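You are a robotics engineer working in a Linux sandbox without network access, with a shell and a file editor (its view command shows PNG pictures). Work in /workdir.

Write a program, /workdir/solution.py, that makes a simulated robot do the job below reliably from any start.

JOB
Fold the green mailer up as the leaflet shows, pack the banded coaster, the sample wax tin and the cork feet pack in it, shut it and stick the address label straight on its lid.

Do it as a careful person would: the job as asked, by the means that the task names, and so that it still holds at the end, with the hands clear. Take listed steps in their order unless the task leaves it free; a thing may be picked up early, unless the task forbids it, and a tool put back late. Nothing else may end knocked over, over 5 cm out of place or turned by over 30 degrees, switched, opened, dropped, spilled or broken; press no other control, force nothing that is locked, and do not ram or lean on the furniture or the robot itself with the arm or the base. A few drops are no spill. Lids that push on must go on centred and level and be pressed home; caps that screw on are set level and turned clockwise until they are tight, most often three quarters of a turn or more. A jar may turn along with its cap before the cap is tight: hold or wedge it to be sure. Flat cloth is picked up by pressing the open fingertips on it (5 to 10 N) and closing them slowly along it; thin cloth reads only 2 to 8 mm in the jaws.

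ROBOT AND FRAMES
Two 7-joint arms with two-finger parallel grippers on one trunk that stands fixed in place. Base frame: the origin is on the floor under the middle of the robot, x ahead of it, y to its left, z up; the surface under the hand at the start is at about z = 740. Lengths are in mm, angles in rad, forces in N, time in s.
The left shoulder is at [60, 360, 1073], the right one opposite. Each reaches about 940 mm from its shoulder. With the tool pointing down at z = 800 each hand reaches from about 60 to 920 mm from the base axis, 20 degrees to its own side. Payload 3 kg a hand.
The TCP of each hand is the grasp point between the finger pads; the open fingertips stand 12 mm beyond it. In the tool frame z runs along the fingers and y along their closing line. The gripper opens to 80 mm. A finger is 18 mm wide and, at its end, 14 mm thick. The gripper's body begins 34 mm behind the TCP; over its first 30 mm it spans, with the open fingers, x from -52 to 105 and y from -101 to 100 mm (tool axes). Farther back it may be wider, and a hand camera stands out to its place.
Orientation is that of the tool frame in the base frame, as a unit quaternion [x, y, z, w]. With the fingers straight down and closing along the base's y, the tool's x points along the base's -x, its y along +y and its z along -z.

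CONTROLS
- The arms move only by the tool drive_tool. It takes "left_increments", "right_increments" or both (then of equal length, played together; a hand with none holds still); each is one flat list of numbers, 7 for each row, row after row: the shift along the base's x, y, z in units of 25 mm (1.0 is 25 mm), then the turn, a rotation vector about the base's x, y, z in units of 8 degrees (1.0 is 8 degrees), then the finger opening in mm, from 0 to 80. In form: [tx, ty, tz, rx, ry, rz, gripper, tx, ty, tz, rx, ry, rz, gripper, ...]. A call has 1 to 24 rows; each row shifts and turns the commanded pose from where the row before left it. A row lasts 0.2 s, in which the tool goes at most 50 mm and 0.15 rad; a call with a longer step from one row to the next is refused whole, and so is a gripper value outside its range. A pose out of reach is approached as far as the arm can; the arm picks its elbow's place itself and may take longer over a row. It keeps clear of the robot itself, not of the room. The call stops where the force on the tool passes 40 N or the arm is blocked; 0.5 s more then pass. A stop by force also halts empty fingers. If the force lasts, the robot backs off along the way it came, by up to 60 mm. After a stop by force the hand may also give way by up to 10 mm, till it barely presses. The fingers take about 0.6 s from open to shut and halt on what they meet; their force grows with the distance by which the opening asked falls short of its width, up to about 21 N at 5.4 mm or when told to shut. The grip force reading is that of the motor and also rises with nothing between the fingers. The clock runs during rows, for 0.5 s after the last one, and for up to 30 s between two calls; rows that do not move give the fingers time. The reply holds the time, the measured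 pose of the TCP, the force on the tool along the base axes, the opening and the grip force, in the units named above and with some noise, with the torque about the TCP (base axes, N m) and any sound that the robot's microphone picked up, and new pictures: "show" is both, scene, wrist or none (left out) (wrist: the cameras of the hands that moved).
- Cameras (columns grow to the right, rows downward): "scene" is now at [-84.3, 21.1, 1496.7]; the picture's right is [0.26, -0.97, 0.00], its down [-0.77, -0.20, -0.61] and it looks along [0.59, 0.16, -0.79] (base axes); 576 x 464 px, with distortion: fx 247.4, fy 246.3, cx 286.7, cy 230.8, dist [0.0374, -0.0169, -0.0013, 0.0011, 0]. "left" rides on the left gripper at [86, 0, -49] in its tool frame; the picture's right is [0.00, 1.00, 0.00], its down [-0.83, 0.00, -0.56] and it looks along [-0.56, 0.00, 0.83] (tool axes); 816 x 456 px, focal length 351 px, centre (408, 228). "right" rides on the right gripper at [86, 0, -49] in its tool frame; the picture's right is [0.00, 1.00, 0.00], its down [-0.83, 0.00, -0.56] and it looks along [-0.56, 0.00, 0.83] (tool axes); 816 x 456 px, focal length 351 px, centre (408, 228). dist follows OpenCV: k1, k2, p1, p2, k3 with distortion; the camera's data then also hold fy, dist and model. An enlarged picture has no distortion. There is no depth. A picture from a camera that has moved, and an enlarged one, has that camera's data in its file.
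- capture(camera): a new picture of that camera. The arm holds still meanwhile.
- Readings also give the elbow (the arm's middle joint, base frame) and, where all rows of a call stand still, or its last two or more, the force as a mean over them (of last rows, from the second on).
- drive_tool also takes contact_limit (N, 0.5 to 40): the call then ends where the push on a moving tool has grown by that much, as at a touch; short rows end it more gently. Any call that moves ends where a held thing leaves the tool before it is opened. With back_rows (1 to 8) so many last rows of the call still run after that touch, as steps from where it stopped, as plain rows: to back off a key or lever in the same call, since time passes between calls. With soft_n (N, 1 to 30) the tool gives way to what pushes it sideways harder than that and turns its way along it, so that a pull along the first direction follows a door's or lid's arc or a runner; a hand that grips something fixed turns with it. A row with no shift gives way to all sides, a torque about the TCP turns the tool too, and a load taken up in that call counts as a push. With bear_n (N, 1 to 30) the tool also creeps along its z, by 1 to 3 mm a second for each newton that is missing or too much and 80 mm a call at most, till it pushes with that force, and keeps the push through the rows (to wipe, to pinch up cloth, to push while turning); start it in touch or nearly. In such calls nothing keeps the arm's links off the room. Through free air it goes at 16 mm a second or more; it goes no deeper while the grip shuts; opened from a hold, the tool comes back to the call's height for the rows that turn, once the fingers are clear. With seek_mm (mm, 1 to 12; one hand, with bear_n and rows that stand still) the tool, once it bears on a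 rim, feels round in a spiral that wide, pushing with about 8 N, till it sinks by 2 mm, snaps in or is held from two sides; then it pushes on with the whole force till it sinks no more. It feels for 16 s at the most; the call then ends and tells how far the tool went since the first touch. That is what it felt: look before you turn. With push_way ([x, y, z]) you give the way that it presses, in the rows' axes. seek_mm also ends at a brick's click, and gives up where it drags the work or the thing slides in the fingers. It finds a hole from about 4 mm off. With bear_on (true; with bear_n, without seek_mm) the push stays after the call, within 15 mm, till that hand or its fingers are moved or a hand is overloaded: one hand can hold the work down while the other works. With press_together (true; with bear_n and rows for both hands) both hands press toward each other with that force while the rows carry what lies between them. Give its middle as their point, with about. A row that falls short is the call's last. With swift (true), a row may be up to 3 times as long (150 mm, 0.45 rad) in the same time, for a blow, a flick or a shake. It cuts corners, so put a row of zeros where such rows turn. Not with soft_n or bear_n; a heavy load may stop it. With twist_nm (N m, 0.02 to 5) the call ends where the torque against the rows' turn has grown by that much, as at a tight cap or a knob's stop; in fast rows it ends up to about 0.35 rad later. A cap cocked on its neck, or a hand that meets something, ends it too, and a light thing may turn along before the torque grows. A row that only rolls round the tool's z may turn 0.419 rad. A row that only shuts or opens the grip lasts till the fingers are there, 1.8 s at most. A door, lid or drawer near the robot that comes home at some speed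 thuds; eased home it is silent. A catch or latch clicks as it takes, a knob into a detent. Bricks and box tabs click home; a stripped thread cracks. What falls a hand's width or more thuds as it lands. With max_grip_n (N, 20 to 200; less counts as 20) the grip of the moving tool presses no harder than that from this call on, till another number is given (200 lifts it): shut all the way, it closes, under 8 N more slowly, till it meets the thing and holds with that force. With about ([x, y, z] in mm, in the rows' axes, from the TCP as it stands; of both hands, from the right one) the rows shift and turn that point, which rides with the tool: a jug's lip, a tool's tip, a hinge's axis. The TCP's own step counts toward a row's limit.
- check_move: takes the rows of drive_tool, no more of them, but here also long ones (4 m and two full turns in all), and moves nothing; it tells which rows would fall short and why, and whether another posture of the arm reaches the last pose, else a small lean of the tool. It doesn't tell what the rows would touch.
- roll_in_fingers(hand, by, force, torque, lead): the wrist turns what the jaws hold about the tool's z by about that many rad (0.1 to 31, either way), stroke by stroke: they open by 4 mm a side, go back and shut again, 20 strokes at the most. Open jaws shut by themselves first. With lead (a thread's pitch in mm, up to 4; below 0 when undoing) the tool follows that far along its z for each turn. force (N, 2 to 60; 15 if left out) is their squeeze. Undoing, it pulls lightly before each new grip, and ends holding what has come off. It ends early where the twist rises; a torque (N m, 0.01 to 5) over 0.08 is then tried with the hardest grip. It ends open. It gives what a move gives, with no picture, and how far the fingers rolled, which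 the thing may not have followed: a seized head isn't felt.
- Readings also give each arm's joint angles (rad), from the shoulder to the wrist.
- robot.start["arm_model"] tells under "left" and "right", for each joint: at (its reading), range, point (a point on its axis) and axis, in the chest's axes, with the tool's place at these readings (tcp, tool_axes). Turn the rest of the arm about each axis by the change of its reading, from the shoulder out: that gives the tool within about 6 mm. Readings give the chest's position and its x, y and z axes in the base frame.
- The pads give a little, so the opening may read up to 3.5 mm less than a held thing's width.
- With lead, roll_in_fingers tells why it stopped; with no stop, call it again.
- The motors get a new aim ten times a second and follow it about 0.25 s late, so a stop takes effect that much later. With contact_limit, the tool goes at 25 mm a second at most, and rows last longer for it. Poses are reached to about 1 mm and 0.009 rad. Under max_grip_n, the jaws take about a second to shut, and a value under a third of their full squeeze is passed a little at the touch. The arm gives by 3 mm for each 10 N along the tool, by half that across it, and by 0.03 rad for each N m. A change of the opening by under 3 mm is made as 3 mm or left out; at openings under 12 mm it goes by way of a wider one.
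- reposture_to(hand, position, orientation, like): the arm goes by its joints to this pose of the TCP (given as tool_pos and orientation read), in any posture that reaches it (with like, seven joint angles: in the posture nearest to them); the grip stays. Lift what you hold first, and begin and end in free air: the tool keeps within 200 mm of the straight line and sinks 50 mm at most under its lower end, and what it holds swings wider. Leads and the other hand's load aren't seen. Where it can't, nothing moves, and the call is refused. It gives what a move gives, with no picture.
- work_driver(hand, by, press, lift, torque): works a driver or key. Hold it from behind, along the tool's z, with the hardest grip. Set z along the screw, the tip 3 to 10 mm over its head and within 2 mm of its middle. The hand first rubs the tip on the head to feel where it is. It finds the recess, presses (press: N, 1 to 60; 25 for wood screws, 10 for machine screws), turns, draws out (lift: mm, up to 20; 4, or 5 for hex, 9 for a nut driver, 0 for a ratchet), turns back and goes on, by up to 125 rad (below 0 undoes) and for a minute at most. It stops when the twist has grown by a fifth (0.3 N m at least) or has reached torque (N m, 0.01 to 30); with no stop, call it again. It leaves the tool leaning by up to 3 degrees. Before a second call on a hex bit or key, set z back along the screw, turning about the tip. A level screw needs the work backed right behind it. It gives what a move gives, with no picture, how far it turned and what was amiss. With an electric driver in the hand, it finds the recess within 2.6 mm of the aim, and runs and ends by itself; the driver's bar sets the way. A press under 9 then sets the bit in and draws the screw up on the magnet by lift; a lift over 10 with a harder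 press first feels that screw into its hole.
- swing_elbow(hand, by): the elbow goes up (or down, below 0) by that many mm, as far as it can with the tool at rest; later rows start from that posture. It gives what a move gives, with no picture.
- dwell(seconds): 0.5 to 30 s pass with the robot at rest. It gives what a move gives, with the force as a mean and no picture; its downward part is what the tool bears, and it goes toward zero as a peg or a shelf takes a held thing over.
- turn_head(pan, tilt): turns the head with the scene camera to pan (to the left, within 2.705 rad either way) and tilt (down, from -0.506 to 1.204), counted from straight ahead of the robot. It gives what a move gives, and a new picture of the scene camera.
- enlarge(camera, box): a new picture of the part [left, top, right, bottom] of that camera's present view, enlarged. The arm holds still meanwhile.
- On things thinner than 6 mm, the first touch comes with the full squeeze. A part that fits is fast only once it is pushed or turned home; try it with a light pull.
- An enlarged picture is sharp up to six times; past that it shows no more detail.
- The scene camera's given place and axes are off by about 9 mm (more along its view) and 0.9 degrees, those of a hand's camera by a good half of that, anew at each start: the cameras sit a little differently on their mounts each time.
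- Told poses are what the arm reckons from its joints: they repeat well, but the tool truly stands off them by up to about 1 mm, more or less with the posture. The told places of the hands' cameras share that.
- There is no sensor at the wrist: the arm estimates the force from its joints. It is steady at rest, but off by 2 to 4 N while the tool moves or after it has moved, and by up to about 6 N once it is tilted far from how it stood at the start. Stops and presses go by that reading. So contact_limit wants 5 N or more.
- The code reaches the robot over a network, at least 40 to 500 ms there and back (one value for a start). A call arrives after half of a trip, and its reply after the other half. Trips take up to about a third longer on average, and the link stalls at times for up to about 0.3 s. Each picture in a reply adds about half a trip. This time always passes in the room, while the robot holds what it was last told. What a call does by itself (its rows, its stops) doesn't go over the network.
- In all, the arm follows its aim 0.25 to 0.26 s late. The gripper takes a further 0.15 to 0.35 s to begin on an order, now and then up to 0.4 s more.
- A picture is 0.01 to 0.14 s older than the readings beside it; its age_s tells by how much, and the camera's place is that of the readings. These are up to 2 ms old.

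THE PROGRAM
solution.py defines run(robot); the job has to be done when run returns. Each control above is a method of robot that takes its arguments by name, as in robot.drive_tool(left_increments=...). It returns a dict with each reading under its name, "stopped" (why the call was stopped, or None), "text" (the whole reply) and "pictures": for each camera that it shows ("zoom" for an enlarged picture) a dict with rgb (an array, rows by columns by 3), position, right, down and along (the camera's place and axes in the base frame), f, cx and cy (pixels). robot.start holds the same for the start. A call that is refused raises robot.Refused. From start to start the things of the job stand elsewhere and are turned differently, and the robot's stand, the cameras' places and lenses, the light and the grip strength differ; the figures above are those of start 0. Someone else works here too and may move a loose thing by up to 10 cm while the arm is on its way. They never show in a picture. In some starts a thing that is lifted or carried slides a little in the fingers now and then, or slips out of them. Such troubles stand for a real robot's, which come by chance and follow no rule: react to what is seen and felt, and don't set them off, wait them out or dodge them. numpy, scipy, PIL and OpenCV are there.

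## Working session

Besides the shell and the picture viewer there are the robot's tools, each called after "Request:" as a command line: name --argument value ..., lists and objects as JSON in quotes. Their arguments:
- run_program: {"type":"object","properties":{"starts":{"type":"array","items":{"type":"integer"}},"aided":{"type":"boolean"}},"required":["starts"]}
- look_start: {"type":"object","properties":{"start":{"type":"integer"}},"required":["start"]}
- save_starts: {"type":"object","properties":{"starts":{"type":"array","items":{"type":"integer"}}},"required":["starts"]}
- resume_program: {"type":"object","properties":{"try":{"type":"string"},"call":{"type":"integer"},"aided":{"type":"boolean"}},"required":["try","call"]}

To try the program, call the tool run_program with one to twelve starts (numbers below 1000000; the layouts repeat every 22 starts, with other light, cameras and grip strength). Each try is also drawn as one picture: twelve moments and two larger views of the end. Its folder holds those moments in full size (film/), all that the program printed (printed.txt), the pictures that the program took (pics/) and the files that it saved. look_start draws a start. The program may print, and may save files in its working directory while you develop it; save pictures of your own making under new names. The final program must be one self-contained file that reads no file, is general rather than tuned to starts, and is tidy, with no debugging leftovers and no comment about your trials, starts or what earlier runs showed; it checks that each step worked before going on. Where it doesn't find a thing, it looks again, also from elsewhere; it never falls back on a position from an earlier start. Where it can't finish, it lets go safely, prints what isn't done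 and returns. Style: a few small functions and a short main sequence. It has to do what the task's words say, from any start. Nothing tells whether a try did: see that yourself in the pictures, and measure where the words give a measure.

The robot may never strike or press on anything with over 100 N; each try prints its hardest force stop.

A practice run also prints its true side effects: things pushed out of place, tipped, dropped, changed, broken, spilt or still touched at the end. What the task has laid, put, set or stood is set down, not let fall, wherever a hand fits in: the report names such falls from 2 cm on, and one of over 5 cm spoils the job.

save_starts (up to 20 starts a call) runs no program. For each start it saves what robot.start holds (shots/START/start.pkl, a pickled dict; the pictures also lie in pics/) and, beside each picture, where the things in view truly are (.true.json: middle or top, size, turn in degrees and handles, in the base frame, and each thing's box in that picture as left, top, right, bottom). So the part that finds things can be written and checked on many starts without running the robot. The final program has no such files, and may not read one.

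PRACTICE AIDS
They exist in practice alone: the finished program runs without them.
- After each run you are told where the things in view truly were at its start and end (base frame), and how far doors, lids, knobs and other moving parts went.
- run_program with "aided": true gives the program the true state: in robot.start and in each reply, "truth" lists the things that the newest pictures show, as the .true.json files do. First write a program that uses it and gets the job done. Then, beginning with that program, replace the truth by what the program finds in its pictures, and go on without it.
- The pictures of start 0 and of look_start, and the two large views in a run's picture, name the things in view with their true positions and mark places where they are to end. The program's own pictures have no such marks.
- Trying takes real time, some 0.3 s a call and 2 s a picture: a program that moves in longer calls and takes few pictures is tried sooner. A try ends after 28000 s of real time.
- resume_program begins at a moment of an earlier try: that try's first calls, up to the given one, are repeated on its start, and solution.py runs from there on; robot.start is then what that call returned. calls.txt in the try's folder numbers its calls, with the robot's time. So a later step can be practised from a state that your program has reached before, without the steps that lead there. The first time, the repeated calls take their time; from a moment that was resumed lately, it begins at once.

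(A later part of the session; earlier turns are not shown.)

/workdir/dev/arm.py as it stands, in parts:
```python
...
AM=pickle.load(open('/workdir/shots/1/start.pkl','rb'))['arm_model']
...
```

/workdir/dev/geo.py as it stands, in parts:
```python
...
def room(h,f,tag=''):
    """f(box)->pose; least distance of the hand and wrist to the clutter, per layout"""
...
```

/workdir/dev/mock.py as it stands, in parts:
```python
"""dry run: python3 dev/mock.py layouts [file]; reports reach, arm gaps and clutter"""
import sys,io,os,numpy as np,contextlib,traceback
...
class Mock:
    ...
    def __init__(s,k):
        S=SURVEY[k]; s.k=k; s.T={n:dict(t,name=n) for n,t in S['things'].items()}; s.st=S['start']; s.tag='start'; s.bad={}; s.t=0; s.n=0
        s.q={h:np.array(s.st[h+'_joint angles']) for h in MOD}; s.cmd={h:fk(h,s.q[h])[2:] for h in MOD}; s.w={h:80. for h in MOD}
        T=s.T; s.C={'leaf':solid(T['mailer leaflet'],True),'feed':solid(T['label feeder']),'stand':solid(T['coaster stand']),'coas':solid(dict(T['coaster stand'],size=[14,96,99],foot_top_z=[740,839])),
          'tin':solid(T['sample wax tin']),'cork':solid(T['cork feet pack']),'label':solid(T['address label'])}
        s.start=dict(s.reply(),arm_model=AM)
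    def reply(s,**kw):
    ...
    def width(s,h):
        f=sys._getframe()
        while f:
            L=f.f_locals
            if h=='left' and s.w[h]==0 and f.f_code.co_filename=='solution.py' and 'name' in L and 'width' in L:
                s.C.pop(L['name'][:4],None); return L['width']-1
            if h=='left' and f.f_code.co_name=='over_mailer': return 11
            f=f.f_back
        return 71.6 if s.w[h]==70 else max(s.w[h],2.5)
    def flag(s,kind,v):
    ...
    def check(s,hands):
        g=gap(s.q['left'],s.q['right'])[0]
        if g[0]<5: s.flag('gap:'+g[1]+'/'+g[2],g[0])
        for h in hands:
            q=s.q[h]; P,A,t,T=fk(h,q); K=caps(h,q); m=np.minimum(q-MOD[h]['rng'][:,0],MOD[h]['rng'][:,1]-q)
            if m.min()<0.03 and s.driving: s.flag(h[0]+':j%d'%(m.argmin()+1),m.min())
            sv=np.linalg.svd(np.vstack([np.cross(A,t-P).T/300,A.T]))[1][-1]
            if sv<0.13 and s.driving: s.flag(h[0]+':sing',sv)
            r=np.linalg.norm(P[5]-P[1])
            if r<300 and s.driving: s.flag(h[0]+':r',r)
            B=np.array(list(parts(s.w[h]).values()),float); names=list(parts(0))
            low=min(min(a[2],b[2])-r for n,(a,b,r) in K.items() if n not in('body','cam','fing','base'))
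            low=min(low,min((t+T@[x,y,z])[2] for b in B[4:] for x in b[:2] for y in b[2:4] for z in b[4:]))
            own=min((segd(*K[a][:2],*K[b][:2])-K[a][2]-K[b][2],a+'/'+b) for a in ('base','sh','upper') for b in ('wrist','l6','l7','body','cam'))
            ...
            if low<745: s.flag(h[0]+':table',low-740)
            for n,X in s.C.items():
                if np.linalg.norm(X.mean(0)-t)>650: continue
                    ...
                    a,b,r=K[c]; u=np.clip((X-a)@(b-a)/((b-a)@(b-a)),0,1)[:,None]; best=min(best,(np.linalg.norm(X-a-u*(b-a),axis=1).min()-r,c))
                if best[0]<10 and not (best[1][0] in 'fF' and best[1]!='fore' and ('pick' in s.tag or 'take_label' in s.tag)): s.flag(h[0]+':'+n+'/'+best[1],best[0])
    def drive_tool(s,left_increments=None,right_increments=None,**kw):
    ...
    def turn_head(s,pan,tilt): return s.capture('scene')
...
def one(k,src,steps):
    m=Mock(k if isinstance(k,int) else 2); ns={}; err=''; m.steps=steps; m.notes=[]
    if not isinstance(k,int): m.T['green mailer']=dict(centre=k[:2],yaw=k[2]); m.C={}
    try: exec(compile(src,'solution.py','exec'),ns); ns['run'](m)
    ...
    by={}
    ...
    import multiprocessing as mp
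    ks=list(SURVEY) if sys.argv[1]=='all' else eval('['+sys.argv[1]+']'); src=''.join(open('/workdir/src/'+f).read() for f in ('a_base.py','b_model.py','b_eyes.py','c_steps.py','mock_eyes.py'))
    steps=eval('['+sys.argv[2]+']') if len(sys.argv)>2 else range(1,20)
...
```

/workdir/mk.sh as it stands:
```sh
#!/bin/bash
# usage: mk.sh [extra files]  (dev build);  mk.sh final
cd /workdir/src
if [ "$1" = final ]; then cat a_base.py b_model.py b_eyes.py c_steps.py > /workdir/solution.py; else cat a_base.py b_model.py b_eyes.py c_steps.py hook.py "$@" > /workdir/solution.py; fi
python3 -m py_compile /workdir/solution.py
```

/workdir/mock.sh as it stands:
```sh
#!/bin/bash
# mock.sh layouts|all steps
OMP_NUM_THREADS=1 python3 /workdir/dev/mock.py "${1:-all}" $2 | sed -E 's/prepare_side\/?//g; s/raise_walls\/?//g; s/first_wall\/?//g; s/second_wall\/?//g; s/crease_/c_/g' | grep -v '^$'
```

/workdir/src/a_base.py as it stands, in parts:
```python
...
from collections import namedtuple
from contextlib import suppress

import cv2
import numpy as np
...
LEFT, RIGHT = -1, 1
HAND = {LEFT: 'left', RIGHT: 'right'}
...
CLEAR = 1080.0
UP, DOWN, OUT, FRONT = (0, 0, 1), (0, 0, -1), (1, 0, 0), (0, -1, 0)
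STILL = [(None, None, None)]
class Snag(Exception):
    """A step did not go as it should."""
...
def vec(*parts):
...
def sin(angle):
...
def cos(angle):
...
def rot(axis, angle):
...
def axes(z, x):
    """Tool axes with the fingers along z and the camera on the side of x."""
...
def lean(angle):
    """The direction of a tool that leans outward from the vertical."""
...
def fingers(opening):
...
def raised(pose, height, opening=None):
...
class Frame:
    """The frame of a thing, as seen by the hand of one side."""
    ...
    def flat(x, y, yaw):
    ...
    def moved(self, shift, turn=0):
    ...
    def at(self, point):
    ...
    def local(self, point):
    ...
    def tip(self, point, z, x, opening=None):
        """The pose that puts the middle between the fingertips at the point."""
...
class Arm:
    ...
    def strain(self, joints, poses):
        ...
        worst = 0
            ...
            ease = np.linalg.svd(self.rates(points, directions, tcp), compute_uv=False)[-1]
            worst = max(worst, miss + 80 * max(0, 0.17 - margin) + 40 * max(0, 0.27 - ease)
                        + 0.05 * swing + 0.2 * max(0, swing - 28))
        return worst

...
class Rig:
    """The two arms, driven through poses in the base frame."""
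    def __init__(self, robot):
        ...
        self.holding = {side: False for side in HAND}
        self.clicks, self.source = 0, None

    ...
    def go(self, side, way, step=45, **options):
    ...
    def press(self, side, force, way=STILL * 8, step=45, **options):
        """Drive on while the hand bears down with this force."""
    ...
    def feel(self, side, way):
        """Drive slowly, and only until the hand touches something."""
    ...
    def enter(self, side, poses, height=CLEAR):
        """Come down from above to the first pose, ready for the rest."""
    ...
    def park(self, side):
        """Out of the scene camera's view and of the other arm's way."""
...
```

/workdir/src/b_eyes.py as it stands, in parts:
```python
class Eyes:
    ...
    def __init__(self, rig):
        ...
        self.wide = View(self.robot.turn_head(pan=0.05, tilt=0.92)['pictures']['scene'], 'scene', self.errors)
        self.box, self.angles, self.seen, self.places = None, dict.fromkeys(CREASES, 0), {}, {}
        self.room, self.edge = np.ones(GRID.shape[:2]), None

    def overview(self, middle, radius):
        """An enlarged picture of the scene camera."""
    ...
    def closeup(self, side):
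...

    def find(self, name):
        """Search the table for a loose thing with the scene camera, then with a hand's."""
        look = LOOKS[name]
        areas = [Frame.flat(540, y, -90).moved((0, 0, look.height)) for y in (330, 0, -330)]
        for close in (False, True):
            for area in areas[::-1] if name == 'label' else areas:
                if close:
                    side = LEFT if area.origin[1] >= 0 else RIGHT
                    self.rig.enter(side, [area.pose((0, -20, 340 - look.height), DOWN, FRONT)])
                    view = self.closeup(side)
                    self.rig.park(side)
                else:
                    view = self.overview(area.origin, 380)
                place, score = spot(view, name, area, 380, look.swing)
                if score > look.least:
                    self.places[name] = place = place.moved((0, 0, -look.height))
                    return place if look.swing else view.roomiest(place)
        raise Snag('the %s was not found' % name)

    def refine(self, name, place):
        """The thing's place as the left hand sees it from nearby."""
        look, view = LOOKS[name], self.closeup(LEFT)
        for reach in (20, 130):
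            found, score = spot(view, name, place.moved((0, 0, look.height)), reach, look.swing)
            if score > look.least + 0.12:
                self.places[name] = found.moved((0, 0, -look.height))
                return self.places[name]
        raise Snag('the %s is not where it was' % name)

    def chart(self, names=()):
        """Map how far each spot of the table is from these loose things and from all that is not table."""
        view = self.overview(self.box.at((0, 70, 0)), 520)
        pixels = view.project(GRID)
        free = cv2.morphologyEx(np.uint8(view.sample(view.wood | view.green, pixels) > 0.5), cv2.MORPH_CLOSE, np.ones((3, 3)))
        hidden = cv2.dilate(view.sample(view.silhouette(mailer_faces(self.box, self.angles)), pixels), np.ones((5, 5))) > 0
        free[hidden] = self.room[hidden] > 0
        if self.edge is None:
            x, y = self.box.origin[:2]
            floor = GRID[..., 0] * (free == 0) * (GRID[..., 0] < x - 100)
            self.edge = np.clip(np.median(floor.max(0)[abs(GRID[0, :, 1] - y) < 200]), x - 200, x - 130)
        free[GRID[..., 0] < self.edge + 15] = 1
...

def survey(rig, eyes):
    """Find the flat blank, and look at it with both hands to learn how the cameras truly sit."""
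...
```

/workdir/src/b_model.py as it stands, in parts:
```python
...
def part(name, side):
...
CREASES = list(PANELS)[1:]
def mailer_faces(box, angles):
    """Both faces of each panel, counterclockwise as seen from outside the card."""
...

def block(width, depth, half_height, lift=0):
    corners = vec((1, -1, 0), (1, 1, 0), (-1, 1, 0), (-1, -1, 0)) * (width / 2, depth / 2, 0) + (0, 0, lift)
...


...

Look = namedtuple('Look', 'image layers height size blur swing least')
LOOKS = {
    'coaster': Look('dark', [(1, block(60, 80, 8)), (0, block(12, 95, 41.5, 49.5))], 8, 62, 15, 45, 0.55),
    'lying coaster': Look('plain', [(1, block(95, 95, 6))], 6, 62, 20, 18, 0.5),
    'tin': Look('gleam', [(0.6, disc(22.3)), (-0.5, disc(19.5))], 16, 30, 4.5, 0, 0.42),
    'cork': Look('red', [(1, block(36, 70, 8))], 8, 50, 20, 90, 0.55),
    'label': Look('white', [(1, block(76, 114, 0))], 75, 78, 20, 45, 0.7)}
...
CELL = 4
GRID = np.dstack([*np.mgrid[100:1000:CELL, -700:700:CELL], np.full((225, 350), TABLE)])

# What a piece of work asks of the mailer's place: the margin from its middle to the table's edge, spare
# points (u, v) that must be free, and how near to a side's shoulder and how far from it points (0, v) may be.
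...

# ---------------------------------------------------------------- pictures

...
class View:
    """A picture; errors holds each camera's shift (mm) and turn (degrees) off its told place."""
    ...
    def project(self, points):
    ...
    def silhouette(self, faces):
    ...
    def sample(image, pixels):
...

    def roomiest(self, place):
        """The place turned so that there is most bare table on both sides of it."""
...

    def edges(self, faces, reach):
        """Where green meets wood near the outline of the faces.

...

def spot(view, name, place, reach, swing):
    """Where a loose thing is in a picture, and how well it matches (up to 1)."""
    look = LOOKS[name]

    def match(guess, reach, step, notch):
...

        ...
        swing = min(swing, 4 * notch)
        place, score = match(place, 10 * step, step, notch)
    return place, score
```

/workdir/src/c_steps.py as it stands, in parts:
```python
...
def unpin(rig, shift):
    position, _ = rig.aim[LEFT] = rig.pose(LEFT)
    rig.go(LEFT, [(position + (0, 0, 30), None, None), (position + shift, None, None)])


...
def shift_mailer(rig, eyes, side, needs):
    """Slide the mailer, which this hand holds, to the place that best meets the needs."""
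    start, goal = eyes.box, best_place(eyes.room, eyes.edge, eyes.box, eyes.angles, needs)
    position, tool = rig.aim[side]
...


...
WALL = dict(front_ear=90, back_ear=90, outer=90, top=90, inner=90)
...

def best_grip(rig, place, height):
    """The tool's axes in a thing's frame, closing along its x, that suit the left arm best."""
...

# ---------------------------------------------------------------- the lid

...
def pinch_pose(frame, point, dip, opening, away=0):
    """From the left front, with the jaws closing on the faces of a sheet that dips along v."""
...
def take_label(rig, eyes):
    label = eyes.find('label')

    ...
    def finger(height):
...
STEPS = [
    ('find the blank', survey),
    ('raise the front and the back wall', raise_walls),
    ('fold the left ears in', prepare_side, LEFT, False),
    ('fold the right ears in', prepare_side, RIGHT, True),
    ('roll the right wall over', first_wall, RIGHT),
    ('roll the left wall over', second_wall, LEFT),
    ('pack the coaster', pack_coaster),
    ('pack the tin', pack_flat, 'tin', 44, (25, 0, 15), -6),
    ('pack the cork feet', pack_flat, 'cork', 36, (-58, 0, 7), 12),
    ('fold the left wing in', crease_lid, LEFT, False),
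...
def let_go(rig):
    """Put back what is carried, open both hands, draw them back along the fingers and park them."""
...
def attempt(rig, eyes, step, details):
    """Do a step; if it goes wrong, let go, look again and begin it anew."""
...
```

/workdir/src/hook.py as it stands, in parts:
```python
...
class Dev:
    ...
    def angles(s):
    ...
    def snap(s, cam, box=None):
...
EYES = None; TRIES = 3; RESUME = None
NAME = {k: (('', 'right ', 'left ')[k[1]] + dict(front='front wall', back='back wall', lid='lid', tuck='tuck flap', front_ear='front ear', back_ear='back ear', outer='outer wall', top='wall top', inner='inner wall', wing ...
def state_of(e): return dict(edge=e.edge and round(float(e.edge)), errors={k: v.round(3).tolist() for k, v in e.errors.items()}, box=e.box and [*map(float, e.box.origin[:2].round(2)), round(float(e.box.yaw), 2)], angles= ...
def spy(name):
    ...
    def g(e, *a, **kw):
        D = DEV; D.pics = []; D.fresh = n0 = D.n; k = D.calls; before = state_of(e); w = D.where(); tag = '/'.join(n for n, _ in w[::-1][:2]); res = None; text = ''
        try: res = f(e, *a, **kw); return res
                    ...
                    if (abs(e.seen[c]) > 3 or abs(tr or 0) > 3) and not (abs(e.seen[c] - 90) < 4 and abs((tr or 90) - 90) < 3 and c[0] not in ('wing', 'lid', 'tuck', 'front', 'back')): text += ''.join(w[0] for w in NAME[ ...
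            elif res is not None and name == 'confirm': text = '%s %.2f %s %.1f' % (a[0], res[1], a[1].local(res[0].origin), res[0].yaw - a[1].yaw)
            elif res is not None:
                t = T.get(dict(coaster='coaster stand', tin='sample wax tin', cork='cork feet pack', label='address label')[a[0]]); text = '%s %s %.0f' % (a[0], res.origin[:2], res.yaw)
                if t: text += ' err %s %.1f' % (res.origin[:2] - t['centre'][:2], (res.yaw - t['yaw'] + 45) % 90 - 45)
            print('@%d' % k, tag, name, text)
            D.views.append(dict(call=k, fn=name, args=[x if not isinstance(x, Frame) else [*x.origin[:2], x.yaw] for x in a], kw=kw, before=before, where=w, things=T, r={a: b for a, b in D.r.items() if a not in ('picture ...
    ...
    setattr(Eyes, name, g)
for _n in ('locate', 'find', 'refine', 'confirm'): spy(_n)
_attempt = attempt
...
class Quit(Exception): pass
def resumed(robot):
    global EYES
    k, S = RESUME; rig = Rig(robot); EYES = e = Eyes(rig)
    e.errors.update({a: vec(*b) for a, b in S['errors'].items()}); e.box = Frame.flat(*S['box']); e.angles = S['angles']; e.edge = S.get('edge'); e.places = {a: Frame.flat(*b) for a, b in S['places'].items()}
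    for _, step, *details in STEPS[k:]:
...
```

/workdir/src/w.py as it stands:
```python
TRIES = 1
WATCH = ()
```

```bash
cd /workdir/src; python3 - <<'E'
import re
def sub(f,a,b,n=1):
    s=open(f).read(); assert s.count(a)>=1,(f,a); open(f,'w').write(s.replace(a,b) if n==0 else s.replace(a,b,n))
def between_(f,a,b,new):
    s=open(f).read(); i=s.index(a); j=s.index(b,i); open(f,'w').write(s[:i]+new+s[j:])
sub('a_base.py','from contextlib import suppress\n','from contextlib import suppress\nfrom itertools import product\n')
sub('a_base.py',"self.clicks, self.source = 0, None","self.clicks, self.source, self.lifted = 0, None, set()")
sub('b_model.py','''def block(width''','''def mailer_outline(box, angles, count):
    """So many points on each edge of the card."""
    return np.vstack([np.linspace(face, np.roll(face, 1, 0), count, False).reshape(-1, 3)
                      for face in mailer_faces(box, angles)[::2]])


def block(width''')
between_('b_model.py','# What a piece of work asks','# ---------------------------------------------------------------- pictures','''# The x of the table's front and back edge, and how far each spot is from anything and from anything tall.
Table = namedtuple('Table', 'front back room headroom')

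# What a piece of work asks of the mailer's place: the margin from its middle to the table's edge, points (u, v)
# with nothing and with nothing tall on them, and how near to a side's shoulder and how far points (0, v) may be.
Needs = namedtuple('Needs', 'margin bare low reaches')
ROLLING = Needs(50, [(243, 90), (243, 115), (205, 140), (165, 170)], [(0, 0)],
                [(RIGHT, -194, 450, 900), (RIGHT, 245, 0, 770), (LEFT, 270, 0, 800), (LEFT, 0, 420, 900)])
WALLING = Needs(100, [(255, 0), (270, 65), (230, 100), (190, 135)], [(0, 0)],
                [(LEFT, 0, 520, 630), (RIGHT, 0, 520, 630)])
CREASING = Needs(85, list(product((185, 230, 278), (40, 85, 125))), [(170, 168), (260, 168), (330, 78), (410, 58)],
                 [(LEFT, 0, 460, 630), (RIGHT, 0, 520, 680)])
SHUTTING = Needs(100, [(150, 100), (120, 150)], [(0, 0)], [(LEFT, 0, 560, 650), (RIGHT, 0, 530, 630)])


def clearance(free):
    """How far each spot is from the nearest one that is not free; below zero within those."""
    return CELL * (cv2.distanceTransform(free, cv2.DIST_L2, 5) - cv2.distanceTransform(1 - free, cv2.DIST_L2, 5))


def best_place(table, box, angles, needs):
    """A place about square to the robot that meets the needs, with room for the card on the way there."""
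    def spots(points, share=1):
        x, y, yaw = (start + share * (options - start)).T
        u, v = points[:, :1], points[:, 1:2]
        return np.dstack([x + u * cos(yaw) - v * sin(yaw), y + u * sin(yaw) + v * cos(yaw)])

    def lack(gap, points, share=1, room=table.room):
        return np.maximum(0, gap - View.sample(room, (spots(points, share) - GRID[0, 0, :2])[..., ::-1] / CELL).min(0))

    card = mailer_outline(Frame(np.zeros(3), np.eye(3)), angles, 4)
    card, start = card[card[:, 2] < 90], np.r_[box.origin[:2], box.yaw]
    options = np.mgrid[0:221:10, -140:141:10, -102:-65:3].reshape(3, -1).T + (table.front + needs.margin, start[1], 0)
    cost = (lack(40, card) / 22) ** 2 + (lack(15, vec(*needs.bare)) / 10) ** 2
    cost += (lack(20, vec(*needs.low), room=table.headroom) / 7) ** 2
    cost += sum((lack(12, card, share) / 2.5) ** 2 for share in (0.25, 0.5, 0.75, 1))
    cost += ((options[:, 2] + 90) / 7) ** 2 + (np.linalg.norm((options - start)[:, :2], axis=1) / 150) ** 2
    for side, v, least, most in needs.reaches:
        reach = np.linalg.norm(spots(vec((0, v)))[0] - (60, -360 * side), axis=1)
        cost += (np.maximum(0, least - reach) / 22) ** 2 + (np.maximum(0, reach - most) / 12) ** 2
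    return Frame.flat(*options[cost.argmin()])


''')
between_('b_model.py','    def roomiest(self','    def edges(self','''    def bareness(self, place, width):
        """The share of bare table on both sides of a thing of this width."""
        spots = np.dstack(np.meshgrid(np.outer((-1, 1), width / 2 + vec(16, 24, 32)), (-18, 0, 18), 16))
        return self.sample(self.wood, self.project(place.at(spots))).mean()

''')
sub('b_eyes.py',"""        self.box, self.angles, self.seen, self.places = None, dict.fromkeys(CREASES, 0), {}, {}
        self.room, self.edge = np.ones(GRID.shape[:2]), None
""","""        self.box, self.angles, self.seen, self.table = None, dict.fromkeys(CREASES, 0), {}, None
""")
between_('b_eyes.py','    def find(self','def survey(','''    def find(self, name):
        """Search the table for a loose thing with the scene camera, then with a hand's; gives place and picture."""
        look = LOOKS[name]
        areas = [Frame.flat(540, y, -90) for y in (330, 0, -330)]
        for close, area in product((False, True), areas[::-1] if name == 'label' else areas):
            if close:
                side = LEFT if area.origin[1] >= 0 else RIGHT
                self.rig.enter(side, [area.pose((0, -20, 340), DOWN, FRONT)])
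                view = self.closeup(side)
                self.rig.park(side)
            else:
                view = self.overview(area.at((0, 0, look.height)), 380)
            place, score = spot(view, look, area, 380)
            if score > look.least:
                return place, view
        raise Snag('the %s was not found' % name)

    def refine(self, name, place):
        """The thing's place as the left hand sees it from nearby."""
        look = LOOKS[name]
        found, score = spot(self.closeup(LEFT), look._replace(swing=min(18, look.swing)), place, 20)
        if score < look.least + 0.08:
            raise Snag('the %s is not where it was' % name)
        return found

    def lies_inside(self, name):
        """Whether the left hand sees the thing on the mailer's floor or on the coaster."""
        look, view = LOOKS[name], self.closeup(LEFT)
        for level in (3, 15):
            found, score = spot(view, look, self.box.moved((0, 0, level)), 75)
            if score > look.least - 0.08 and (abs(self.box.local(found.origin)[:2]) < (85, 50)).all():
                return True
        return False

    def measure_table(self, view):
        """Its edges, and the leaflet on it, from a scene picture of the flat blank."""
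        pixels, (x, y, _) = view.project(GRID), self.box.origin
        top = tidied(view.sample(view.wood | view.green, pixels), (3, 3), (5, 5))[:, abs(GRID[0, :, 1] - y - 80) < 200]
        xs = GRID[:, :1, 0]
        front = np.clip(np.median((xs * (top == 0) * (xs < x - 100)).max(0)), x - 200, x - 130)
        back = np.clip(np.median((xs * top).max(0)), x + 300, x + 480)
        tall = tidied(view.sample(view.white, pixels), (15, 15), (1, 41)) * (xs > x)
        self.table = Table(front, back, np.ones(tall.shape), clearance(1 - tall))

    def chart(self, names=()):
        """Map how far each spot of the table is from these loose things and from all that is not table."""
        view = self.overview(self.box.at((0, 70, 0)), 520)
        if not self.table:
            self.measure_table(view)
        pixels = view.project(GRID)
        free = tidied(view.sample(view.wood | view.green, pixels), (3, 3), (1, 1))
        hidden = view.sample(view.silhouette(mailer_faces(self.box, self.angles)), pixels)
        hidden = cv2.dilate(hidden, np.ones((5, 5))) > 0
        free[hidden] = self.table.room[hidden] > 0
        free[GRID[..., 0] < self.table.front + 15] = 1
        for name in names:
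            spots, corners = self.find(name)[0].local(GRID), LOOKS[name].layers[0][1][0]
            free[(abs(spots) < abs(corners).max(0))[..., :2].all(2)] = 0
        self.table = self.table._replace(room=clearance(free))

    def crowding(self, pose):
        """How much too near a hand that comes down to this pose gets to the wall and to the mailer."""
        hand, card = pose[0] + HULL @ pose[1].T, mailer_outline(self.box, self.angles, 10)
        gaps = np.linalg.norm(card[:, None, :2] - hand[:, :2], axis=2)[card[:, 2:] > hand[:, 2] - 8]
        return max(0, hand[:, 0].max() - self.table.back + 4) + 25 - gaps.min(initial=25)


''')
sub('b_model.py','''def spot(view, name, place, reach, swing):
    """Where a loose thing is in a picture, and how well it matches (up to 1)."""
    look = LOOKS[name]
''','''def spot(view, look, place, reach):
    """Where near this place a loose thing stands in a picture, and how well it matches (up to 1)."""
    place, swing = place.moved((0, 0, look.height)), look.swing
''')
sub('b_model.py','''        place, score = match(place, 10 * step, step, notch)
    return place, score''','''        place, score = match(place, 10 * step, step, notch)
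    return place.moved((0, 0, -look.height)), score''')
sub('b_model.py','''def clearance(free):''','''def tidied(shares, holes, specks):
    """A mask of the cells, without holes and specks of these sizes."""
    mask = cv2.morphologyEx(np.uint8(shares > 0.5), cv2.MORPH_CLOSE, np.ones(holes))
    return cv2.morphologyEx(mask, cv2.MORPH_OPEN, np.ones(specks))


def clearance(free):''')
sub('b_model.py','''Look = namedtuple''','''# Points on the gripper's body, its camera and the wrist, in the tool's axes.
HULL = vec(*[(x, y, z) for x, z in ((-24, -35), (24, -35), (-32, -100), (32, -100)) for y in range(-100, 101, 25)],
           (-53, 0, -47), (70, 0, -49), (110, 0, -49), (110, 0, -88), (-55, 0, -200), (55, 0, -200))

Look = namedtuple''')
sub('b_model.py',"6, 62, 20, 18, 0.5),","6, 62, 20, 45, 0.5),")
sub('c_steps.py',"best_place(eyes.room, eyes.edge, eyes.box","best_place(eyes.table, eyes.box")
sub('c_steps.py','''    position, _ = rig.aim[LEFT] = rig.pose(LEFT)
    rig.go(LEFT, [(position + (0, 0, 30)''','''    rig.press(LEFT, 8, STILL * 3)
    position, _ = rig.aim[LEFT] = rig.pose(LEFT)
    rig.go(LEFT, [(position + (0, 0, 30)''')
sub('c_steps.py',"label = eyes.find('label')","label, _ = eyes.find('label')")
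between_('c_steps.py','def best_grip(','# ---------------------------------------------------------------- the lid','''# How high above its foot a thing is gripped, and for each turn of the jaws its width and their opening.
GRIPS = {'coaster': (91, [(0, 12, 48)]),
         'tin': (17, [(turn, 44, 62) for turn in range(-60, 91, 30)]),
         'cork': (17, [(0, 36, 56), (90, 70, 80)])}
Grip = namedtuple('Grip', 'height turn width opening pitch tool')


def grip_poses(place, grip):
    """A pose from which the hand's camera sees the thing, and the pose that takes it."""
    tool = place.turn @ rot(UP, grip.turn) @ grip.tool
    return [(place.origin + (grip.height + 70) * tool[:, 2] / tool[2, 2], tool, grip.opening),
            (place.at((0, 0, grip.height + 20 * abs(tool[2, 1]))), tool, grip.opening)]


def best_grip(rig, eyes, name, place, view):
    """The grip that has room around it and suits the left arm."""
    (height, turns), options = GRIPS[name], []
    tilts = (0, 0), (12, 0), (24, 0), (0, 7), (12, 7), (12, 12), (22, 12)
    for (turn, width, opening), (pitch, roll), camera in product(turns, tilts, (-1, 1)):
        turned = place.moved((0, 0, 0), turn)
        aside = np.sign(turned.local(rig.arms[LEFT].points[1])[0])
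        tool = rot(FRONT, -aside * roll) @ axes(DOWN, vec(0, camera, 0)) @ rot(FRONT, pitch)
        grip = Grip(height, turn, width, opening, pitch, tool)
        look, take = grip_poses(place, grip)
        cost = 0.2 * pitch + 0.6 * roll + width / 4 + (take[1][0, 0] > 0) - 20 * view.bareness(turned, width)
        options.append((cost + max(eyes.crowding(look), eyes.crowding(take)), grip))
    least, best = np.inf, None
    for cost, grip in sorted(options, key=lambda option: option[0]):
        if cost + 7 > least:
            break
        look, take = grip_poses(place, grip)
        cost += rig.cost(LEFT, [raised(look, 80), look, take])
        if cost < least:
            least, best = cost, grip
    if not best or eyes.crowding(grip_poses(place, best)[1]) > 22:
        raise Snag('the %s is out of reach' % name)
    return best


def pick(rig, eyes, name):
    """Take a thing with the left hand; gives the grip."""
    place, view = eyes.find(name)
    grip = best_grip(rig, eyes, name, place, view)
    rig.enter(LEFT, grip_poses(place, grip))
    pose = grip_poses(eyes.refine(name, place), grip)[1]
    rig.go(LEFT, [raised(pose, 50), raised(pose, 30)], 20)
    rig.go(LEFT, [pose], 5, contact_limit=12)
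    rig.go(LEFT, [fingers(0)])
    if not grip.width - 5 < rig.width(LEFT) < grip.width + 3:
        raise Snag('the %s is not in the fingers' % name)
    rig.holding[LEFT], rig.source = True, raised(pose, 0, 0)
    rig.lifted.add(name)
    rig.go(LEFT, [raised(pose, 25, 0)], 10)
    rig.go(LEFT, [raised(pose, 180, 0)], 25)
    return grip


def over_mailer(rig, eyes, poses, height):
    """Bring what the left hand holds to the first of poses(box), wherever the mailer is by then."""
    for _ in range(3):
        rig.enter(LEFT, poses(eyes.box), height)
        if eyes.stayed():
            break
    if rig.width(LEFT) < 6:
        raise Snag('the load has slipped out of the fingers')
    return eyes.box


def set_down(rig, pose):
    """Lower the load to the pose, or till it touches."""
    rig.go(LEFT, [raised(pose, 20)], 10, contact_limit=12)
    rig.feel(LEFT, [pose])


def put_coaster(rig, eyes, grip):
    """Stand it on the floor, leaning, and let it down on one finger."""
    foot = vec(52, 0, 2.9)

    def held(box, angle, height=0):
        point = foot + 87 * lean(90 + angle) + 6 * lean(180 + angle) + (0, 0, height)
        position, tool, _ = box.pose(point, lean(angle - 90), FRONT)
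        return position, tool @ rot(FRONT, grip.pitch), 0

    def propped(box):
        stages = (42, 18, 16), (36, 10, 16), (30, 4, 16), (24, 0, 15), (18, 0, 7)
        return [box.tip(foot + 95 * lean(90 + angle) + depth * lean(-outward) + 40 * lean(-90 - outward),
                        lean(-outward), FRONT, 80) for angle, outward, depth in stages]

    box = over_mailer(rig, eyes, lambda box: [held(box, 80, 150), held(box, 66)] + propped(box), CLEAR + 60)
    lower = propped(box)
    away = lower[-1][0] - 10 * box.axes[:, 0], *lower[-1][1:]
    rig.go(LEFT, [held(box, 74, 85)], 15)
    set_down(rig, held(box, 66))
    rig.go(LEFT, [fingers(opening) for opening in (18, 26, 34, 42, 50, 58, 66, 74, 80)])
    rig.go(LEFT, lower + [away], 3)
    rig.go(LEFT, [raised(away, 150)], 20)


def put_flat(rig, eyes, grip):
    """The tin goes on the coaster, the cork feet beside it or, if held by their ends, in front of the tin."""
    point, outward = {44: ((25, 8, 15), -6), 36: ((-58, 0, 7), 12), 70: ((25, -35, 18), -6)}[grip.width]
    pitch, opening = np.clip(grip.pitch, 5, 10), min(80, grip.width + 10)

    def held(box, height, opening=0):
        z, gap = lean(outward), 2 + grip.width / 2 * sin(abs(outward)) + 22 * sin(abs(grip.pitch - pitch))
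        position, tool, _ = box.pose(point + vec(0, 0, height + gap) - 17 * z, z, FRONT)
        return position, tool @ rot(FRONT, pitch), opening

    box = over_mailer(rig, eyes, lambda box: [held(box, 130), held(box, 0)], CLEAR + 25)
    rig.go(LEFT, [held(box, 70)], 20)
    set_down(rig, held(box, 0))
    rig.go(LEFT, [fingers(opening)] + STILL + [held(box, 150, opening)], 20)


def is_packed(rig, eyes, name):
    """Look into the mailer, from a second place if need be."""
    poses = [eyes.box.pose(point, DOWN, FRONT, 80) for point in ((0, 0, 190), (-30, 0, 150))]
    if np.linalg.norm(rig.pose(LEFT)[0] - poses[0][0]) > 150:
        rig.enter(LEFT, poses)
    for pose in poses:
        rig.go(LEFT, [pose] + STILL)
        eyes.locate()
        packed = eyes.lies_inside('lying coaster' if name == 'coaster' else name)
        if packed:
            break
    rig.park(LEFT)
    return packed


def pack(rig, eyes, name, put):
    if name not in rig.lifted or not is_packed(rig, eyes, name):
        put(rig, eyes, pick(rig, eyes, name))
        if not is_packed(rig, eyes, name):
            raise Snag('the %s is not in the mailer' % name)


''')
sub('c_steps.py',"""pack_coaster),
    ('pack the tin', pack_flat, 'tin', 44, (25, 0, 15), -6),
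    ('pack the cork feet', pack_flat, 'cork', 36, (-58, 0, 7), 12),""","""pack, 'coaster', put_coaster),
    ('pack the tin', pack, 'tin', put_flat),
    ('pack the cork feet', pack, 'cork', put_flat),""")
# hook
sub('hook.py',"edge=e.edge and round(float(e.edge)), ","")
sub('hook.py',", places={k: [*map(float, p.origin[:2].round(1)), round(float(p.yaw), 1)] for k, p in e.places.items()})",", table=e.table and [round(float(x)) for x in e.table[:2]])")
sub('hook.py',"""e.edge = S.get('edge'); e.places = {a: Frame.flat(*b) for a, b in S['places'].items()}""","""PREP(rig, e, S, k)""")
sub('hook.py',"def resumed(robot):","""def PREP(rig, e, S, k):
    if k > 1:
        e.chart()
        if S.get('table'): e.table = e.table._replace(front=S['table'][0], back=S['table'][1])
def resumed(robot):""")
sub('hook.py',"""            elif res is not None and name == 'confirm': text = '%s %.2f %s %.1f' % (a[0], res[1], a[1].local(res[0].origin), res[0].yaw - a[1].yaw)
            elif res is not None:
""","""            elif name == 'lies_inside': text = '%s %s' % (a[0], res)
            elif res is not None:
                res = res[0] if name == 'find' else res
""")
sub('hook.py',"print('@%d' % k, tag, name, text)","print('@%d' % k, tag, name, text, '' if name == 'locate' else 'score %s' % np.round(SCORES, 2).tolist())")
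sub('hook.py',"D = DEV; D.pics = []; D.fresh","D = DEV; SCORES.clear(); D.pics = []; D.fresh")
sub('hook.py',"for _n in ('locate', 'find', 'refine', 'confirm'): spy(_n)","""for _n in ('locate', 'find', 'refine', 'lies_inside'): spy(_n)
SCORES = []; _spot = spot
def spot(*a):
    r = _spot(*a); SCORES.append(r[1]); return r
_best_grip = best_grip
def best_grip(rig, eyes, name, place, view):
    g = _best_grip(rig, eyes, name, place, view); p = grip_poses(place, g)[1]; print('GRIP', name, g[1:5], 'z', (100 * p[1][:, 2]).round(), 'x', (100 * p[1][:, 0]).round(), 'crowd %.0f' % eyes.crowding(p)); return g""")
E
cat > mock_eyes.py <<'E'

import sys
RealEyes = Eyes
class Blind:
    def bareness(s, *a): return 1
class Eyes:
    crowding = RealEyes.crowding
    def __init__(s, rig):
        s.rig = rig; T = s.T = rig.robot.T; m = T['green mailer']; s.box = Frame.flat(*m['centre'][:2], m['yaw']); s.angles = dict.fromkeys(CREASES, 0)
        s.back = rig.robot.back; s.edge = np.clip(s.back - 556, m['centre'][0] - 200, m['centre'][0] - 130); s.chart()
    def locate(s, side=RIGHT, **a): s.angles.update({part(n, side): v for n, v in a.items()}); s.rig.robot.m.card = mailer_outline(s.box, s.angles, 14); return s.box
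    def demand(s, *a, **k): pass
    def recheck(s): pass
    def stayed(s): return True
    def find(s, name):
        t = s.T[dict(coaster='coaster stand', tin='sample wax tin', cork='cork feet pack', label='address label')[name]]
        yaw = -90 if name == 'tin' else (t['yaw'] + 90 * (name == 'cork') + 180) % 180 - 180
        return Frame.flat(*t['centre'][:2], yaw), Blind()
    def chart(s, names=()):
        T = s.T; free = np.ones(GRID.shape[:2], np.uint8); tall = free * 0
        for n in ['mailer leaflet', 'label feeder', 'coaster stand'] + [dict(tin='sample wax tin', cork='cork feet pack')[x] for x in names if x != 'coaster']:
            t = T[n]; L = Frame.flat(*t['centre'][:2], t['yaw']).local(GRID); a, b = t['size'][:2]
            if s.rig.robot.C: free[(np.hypot(L[..., 0], L[..., 1]) < 23) if 'tin' in n else (abs(L[..., 0]) < a / 2) & (abs(L[..., 1]) < b / 2)] = 0
            if 'leaf' in n: tall = 1 - free
        free[GRID[..., 0] > s.back] = 0
        s.table = Table(s.edge, s.back, clearance(free), clearance(1 - tall))
    def refine(s, name, place): return place
    def lies_inside(s, name): return True
class Tagged:
    def __init__(s, m): s.m = m
    def __getattr__(s, n):
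        f = sys._getframe(1); out = []
        while f and f.f_code.co_name not in ('run', '_run', 'main'):
            if 'self' not in f.f_locals and 's' not in f.f_locals and f.f_code.co_name not in ('attempt', '<lambda>'): out.append((f.f_code.co_name, f.f_lineno - f.f_code.co_firstlineno))
            f = f.f_back
        w = out[::-1][:2]
        s.m.tag = STAGE + '/'.join(n for n, _ in w) + (':%d' % w[-1][1] if w else '')
        return getattr(s.m, n)
STAGE = ''
_bp = best_place
def best_place(*a):
    b = _bp(*a); NOTES.append('(%d,%d,%d)' % (*b.origin[:2], round(b.yaw))); return b
_bg = best_grip
def best_grip(rig, eyes, name, place, view):
    g = _bg(rig, eyes, name, place, view); z = grip_poses(place, g)[1][1]
    if g.turn and name != 'tin' or z[2, 2] > -0.999: NOTES.append('%s t%d p%d r%d' % (name, g.turn, g.pitch, round(np.degrees(np.arcsin(abs(z[2, 1]))))))
    return g
def run(robot):
    global NOTES
    NOTES = robot.notes
    global STAGE
    rig = Rig(Tagged(robot)); let_go(rig); eyes = Eyes(rig)
    for k, (_, step, *d) in enumerate(STEPS):
        if k in robot.steps:
            if k in (6, 7, 8):
                for side in HAND: eyes.locate(side, front=89, back=89, **WALL)
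            STAGE = '%d.' % k; step(rig, eyes, *d)
E
cd ..; python3 - <<'E'
s=open('dev/mock.py').read()
s=s.replace("        s.start=dict(s.reply(),arm_model=AM)","        s.back=[792,792,892,892,792,890,792,892,892,840,940,940][k]; s.card=None\n        s.start=dict(s.reply(),arm_model=AM)")
s=s.replace("""            if h=='left' and s.w[h]==0 and f.f_code.co_filename=='solution.py' and 'name' in L and 'width' in L:
                s.C.pop(L['name'][:4],None); return L['width']-1""","""            if h=='left' and s.w[h]==0 and f.f_code.co_name=='pick' and 'grip' in L:
                s.C.pop(L['name'][:4],None); return L['grip'].width-1""")
s=s.replace("            for n,X in s.C.items():","""            far=max(max(max(a[0],b[0])+r for n,(a,b,r) in K.items() if n not in('body','cam','fing','base')),max((t+T@[x,y,z])[0] for b in B for x in b[:2] for y in b[2:4] for z in b[4:]))
            if far>s.back+4: s.flag(h[0]+':WALL',s.back+14-far)
            for n,X in {**s.C,**({'card':s.card} if s.card is not None and s.tag[:2] in ('6.','7.','8.') else {})}.items():""")
s=s.replace("if best[0]<10 and not","if best[0]<(10 if n!='card' else 4) and not")
s=s.replace("yaw=k[2]); m.C={}","yaw=k[2]); m.C={}; m.back=k[0]+400")
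open('dev/mock.py','w').write(s)
E
time ./mock.sh all 1,6,7,8,9,10,11,12
```

```text
L0 (419,160,-96) (469,120,-99) coaster t0 p12 r0 (434,160,-99) (519,90,-81) 6.pack/pick:4> l:r 299; 6.pack/pick:6> l:r 264; 6.pack/pick:7> l:r 265; 6.pack/pick:13> l:r 265; 6.pack/pick:14> l:r 266; 6.pack/put_coaster:20> l:card/body 4; 8.pack/put_flat:12> l:card/cam 3; 8.pack/put_flat:13> l:card/f+ 3; 10.c_lid/hold_front:2> l:r 298; 10.c_lid/c_wing:5> r:leaf/body 8; 12.label/lay_label:11> r:leaf/l7 -7
L1 (436,85,-96) (446,35,-96) coaster t0 p24 r0 tin t-30 p12 r0 (391,45,-93) (516,45,-90) 6.pack/pick:6> l:r 293; 6.pack/pick:7> l:r 294; 6.pack/pick:13> l:r 293; 6.pack/pick:14> l:r 294; 6.pack/put_coaster:20> l:card/body 4; 7.pack/pick:4> l:r 294; 7.pack/pick:6> l:r 283; 7.pack/pick:7> l:r 291; 7.pack/pick:13> l:r 289; 7.pack/pick:14> l:r 278; 8.pack/put_flat:12> l:card/cam 3; 8.pack/put_flat:13> l:card/f+ 3; 10.c_lid/c_wing:5> r:feed/cam 9
L2 (446,44,-90) (476,34,-90) (441,54,-90) (496,14,-90) 6.pack/put_coaster:20> l:card/body 4; 8.pack/put_flat:12> l:card/cam 3; 8.pack/put_flat:13> l:card/f+ 3
L3 (456,-66,-102) (506,-76,-90) (491,-66,-90) (496,-56,-90) 6.pack/put_coaster:20> l:card/body 4; 8.pack/put_flat:12> l:card/cam 3; 8.pack/put_flat:13> l:card/f+ 3; 12.label/take_label:6> l:swing -307; 12.label/take_label:7> l:sing 0.12; 12.label/take_label:9> l:sing 0.13; 12.label/lay_label:9> l:j7 0.03
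L4 (386,72,-90) (426,2,-90) (391,42,-93) (506,22,-90) 6.pack/pick:4> l:r 289; 6.pack/pick:6> l:r 288; 6.pack/pick:7> l:r 289; 6.pack/pick:13> l:r 289; 6.pack/pick:14> l:r 289; 6.pack/put_coaster:14> l:sink -164; 6.pack/put_coaster:20> l:card/wrist 2, l:card/body 4; 8.pack/put_flat:12> l:card/cam 3; 8.pack/put_flat:13> l:card/f+ 3
L5 (414,-27,-102) (464,-57,-87) tin t90 p12 r0 (479,-47,-90) (484,-37,-90) 1.roll_over:6> r:j2 0.02; 1.roll_over:10> r:j2 0.03; 1.overbend_front:2> r:j2 0.02; 1.overbend_front:5> r:r 298; 6.pack/put_coaster:20> l:card/body 4; 8.pack/put_flat:12> l:card/cam 3; 8.pack/put_flat:13> l:card/f+ 3; 12.label/take_label:6> l:swing -351, l:sink -166; 12.label/take_label:7> l:sing 0.10; 12.label/take_label:9> l:sing 0.11
L6 (426,77,-90) (426,-3,-93) tin t-30 p12 r0 (391,47,-93) (496,17,-90) 6.pack/put_coaster:20> l:card/body 4; 7.pack/pick:4> l:r 281; 7.pack/pick:6> l:r 267; 7.pack/pick:7> l:r 276; 7.pack/pick:13> l:r 274; 7.pack/pick:14> l:r 261; 8.pack/put_flat:12> l:card/cam 3; 8.pack/put_flat:13> l:card/f+ 3
L7 (396,69,-90) (486,69,-90) (471,79,-90) (526,49,-90) 6.pack/put_coaster:20> l:card/body 4; 8.pack/put_flat:12> l:card/cam 3; 8.pack/put_flat:13> l:card/f+ 3
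L8 (496,-11,-93) (496,-31,-90) cork t90 p0 r0 (471,-31,-90) (476,-31,-90) 6.pack/put_coaster:20> l:card/body 4; 8.pack/put_flat:12> l:card/body 2
L9 (404,66,-90) (454,26,-90) (439,46,-90) (484,-4,-90) 6.pack/pick:4> l:r 292; 6.pack/pick:6> l:r 294; 6.pack/pick:7> l:r 295; 6.pack/pick:13> l:r 294; 6.pack/pick:14> l:r 292; 6.pack/put_coaster:20> l:card/body 4; 8.pack/put_flat:12> l:card/cam 3; 8.pack/put_flat:13> l:card/f+ 3
L10 (494,-18,-93) (484,-38,-90) (479,-18,-90) (484,-18,-90) 6.pack/put_coaster:20> l:card/body 4; 8.pack/put_flat:12> l:card/cam 3; 8.pack/put_flat:13> l:card/f+ 3; 12.label/take_label:6> l:swing -301
L11 (432,53,-90) (482,-37,-90) cork t0 p12 r0 (477,-37,-90) (482,-37,-90) 6.pack/put_coaster:20> l:card/body 4; 8.pack/put_flat:12> l:card/cam -2; 8.pack/put_flat:13> l:card/f+ 4
real	2m0.174s
user	3m35.741s
sys	0m7.697s
```

```bash
cd /workdir/src; cat > /workdir/dev/ed.py <<'E'
import os; os.chdir('/workdir/src')
def sub(f,a,b,n=1):
    s=open(f).read(); assert s.count(a)>=1,(f,a); open(f,'w').write(s.replace(a,b) if n==0 else s.replace(a,b,n))
def span(f,a,b,new):
    s=open(f).read(); i=s.index(a); j=s.index(b,i); open(f,'w').write(s[:i]+new+s[j:])
E
PYTHONPATH=/workdir/dev python3 - <<'E'
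from ed import *
span('c_steps.py',"    point, outward = {44:","    def held(box, height, opening=0)","""    point, outward, pitch = {44: ((25, 8, 15), -6, 7), 36: ((-58, 0, 7), 12, 0), 70: ((25, -35, 19), -6, 3)}[grip.width]
    opening = min(80, grip.width + 10)

""")
sub('c_steps.py',"+ 22 * sin(abs(grip.pitch - pitch))","+ 25 * sin(abs(grip.pitch - pitch))")
sub('b_model.py',"SHUTTING = Needs(100, [(150, 100), (120, 150)], [(0, 0)],","SHUTTING = Needs(100, [(150, 100), (120, 150)], [(175, 65)],")
sub('a_base.py',"""            worst = max(worst, miss + 80 * max(0, 0.17 - margin) + 40 * max(0, 0.27 - ease)
""","""            cramp = max(0, 305 - np.linalg.norm(points[5] - points[1]))
            worst = max(worst, miss + 80 * max(0, 0.17 - margin) + 40 * max(0, 0.27 - ease) + 0.15 * cramp
""")
E
cat > t.py <<'E'
def inhand(rig, key, what):
    D = DEV; D.snap('left'); t = D.things.get(key, {}); p, T = rig.pose(LEFT)
    if t.get('t') != D.n: D.snap('scene'); t = D.things.get(key, {})
    print('HAND', key[:6], what, (vec(*t['centre']) - p) @ T if t.get('t') == D.n else '?', 'yaw %.0f' % ((t.get('yaw', 0) - np.degrees(np.arctan2(T[1, 0], T[0, 0])) + 45) % 90 - 45), 'tilt', t.get('tilt'), 'w', rig.width(LEFT))
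_set_down = set_down
def set_down(rig, pose):
    inhand(rig, 'cork feet pack' if 'cork' in rig.lifted else 'sample wax tin' if 'tin' in rig.lifted else 'banded coaster', 'carried'); _set_down(rig, pose)
def main(robot):
    global EYES
    rig = Rig(robot); let_go(rig); EYES = eyes = Eyes(rig); survey(rig, eyes); eyes.chart(); print('TABLE', eyes.table[:2])
    np.save('headroom.npy', eyes.table.headroom.astype(np.int16))
    for _, step, *details in STEPS[6:9]:
        try: attempt(rig, eyes, step, details)
        except Quit: let_go(rig)
    try:
        take_label(rig, eyes); inhand(rig, 'address label', 'lifted')
        rig.enter(LEFT, [pinch_pose(eyes.box, (0, 0, 170), 52, 0)]); inhand(rig, 'address label', 'carried')
        eyes.overview(eyes.box.at((0, 30, 130)), 130)
        rig.park(LEFT)
    except Snag as e: print('SNAG', e)
    robot.turn_head(pan=2.5, tilt=-0.4)
TRIES = 3
E
cd ..; ./mock.sh 0,1,4,6,8,9 6,7,8,9,10,11,12;  ./mk.sh w.py t.py
```

```text
L0 coaster t0 p24 r0 (434,160,-99) (479,80,-93) 6.pack/pick:6> l:r 296; 6.pack/pick:7> l:r 297; 6.pack/pick:13> l:r 297; 6.pack/pick:14> l:r 298; 6.pack/put_coaster:14> l:j7 0.02; 6.pack/put_coaster:17> l:j7 0.00; 6.pack/put_coaster:18> l:j7 0.00, l:j2 0.00, l:MISS -8; 6.pack/put_coaster:19> l:MISS -8; 6.pack/put_coaster:20> l:j2 0.00, l:card/wrist -6; 7.pack/put_flat:12> l:card/wrist -1; 8.pack/put_flat:12> l:card/wrist -8; 8.pack/put_flat:13> l:card/f+ 4; 10.c_lid/hold_front:2> l:r 298; 10.c_lid/c_wing:5> r:leaf/body 8; 12.label/lay_label:14> l:r 285
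L1 coaster t0 p24 r0 tin t-30 p12 r0 (391,45,-93) (526,65,-87) 6.pack/put_coaster:20> l:card/body 4; 7.pack/pick:4> l:r 294; 7.pack/pick:6> l:r 283; 7.pack/pick:7> l:r 291; 7.pack/pick:13> l:r 289; 7.pack/pick:14> l:r 278; 8.pack/put_flat:13> l:card/f+ 4; 10.c_lid/c_wing:5> r:feed/cam 9
L4 (391,42,-93) (526,52,-90) 6.pack/pick:4> l:r 289; 6.pack/pick:6> l:r 288; 6.pack/pick:7> l:r 289; 6.pack/pick:13> l:r 289; 6.pack/pick:14> l:r 289; 6.pack/put_coaster:20> l:card/wrist -15; 6.pack/put_coaster:21> l:card/wrist 2; 7.pack/put_flat:12> l:card/wrist -4; 7.pack/put_flat:13> l:card/wrist 3; 8.pack/put_flat:12> l:card/wrist -11; 8.pack/put_flat:13> l:card/f+ 4
L6 tin t-30 p24 r0 (391,47,-93) (516,47,-90) 6.pack/put_coaster:20> l:card/body 4; 7.pack/pick:14> l:r 297; 8.pack/put_flat:13> l:card/f+ 4
L8 cork t90 p0 r0 (481,-1,-90) (486,-11,-90) 6.pack/put_coaster:20> l:card/wrist 2; 8.pack/put_flat:12> l:card/body 4
L9 (399,36,-90) (474,-14,-90) 6.pack/pick:4> l:r 298; 6.pack/pick:6> l:r 297; 6.pack/pick:7> l:r 298; 6.pack/pick:13> l:r 297; 6.pack/pick:14> l:r 298; 6.pack/put_coaster:20> l:card/wrist -15; 6.pack/put_coaster:21> l:card/wrist 2; 7.pack/put_flat:12> l:card/wrist -4; 7.pack/put_flat:13> l:card/wrist 4; 8.pack/put_flat:12> l:card/wrist -11; 8.pack/put_flat:13> l:card/f+ 4
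```

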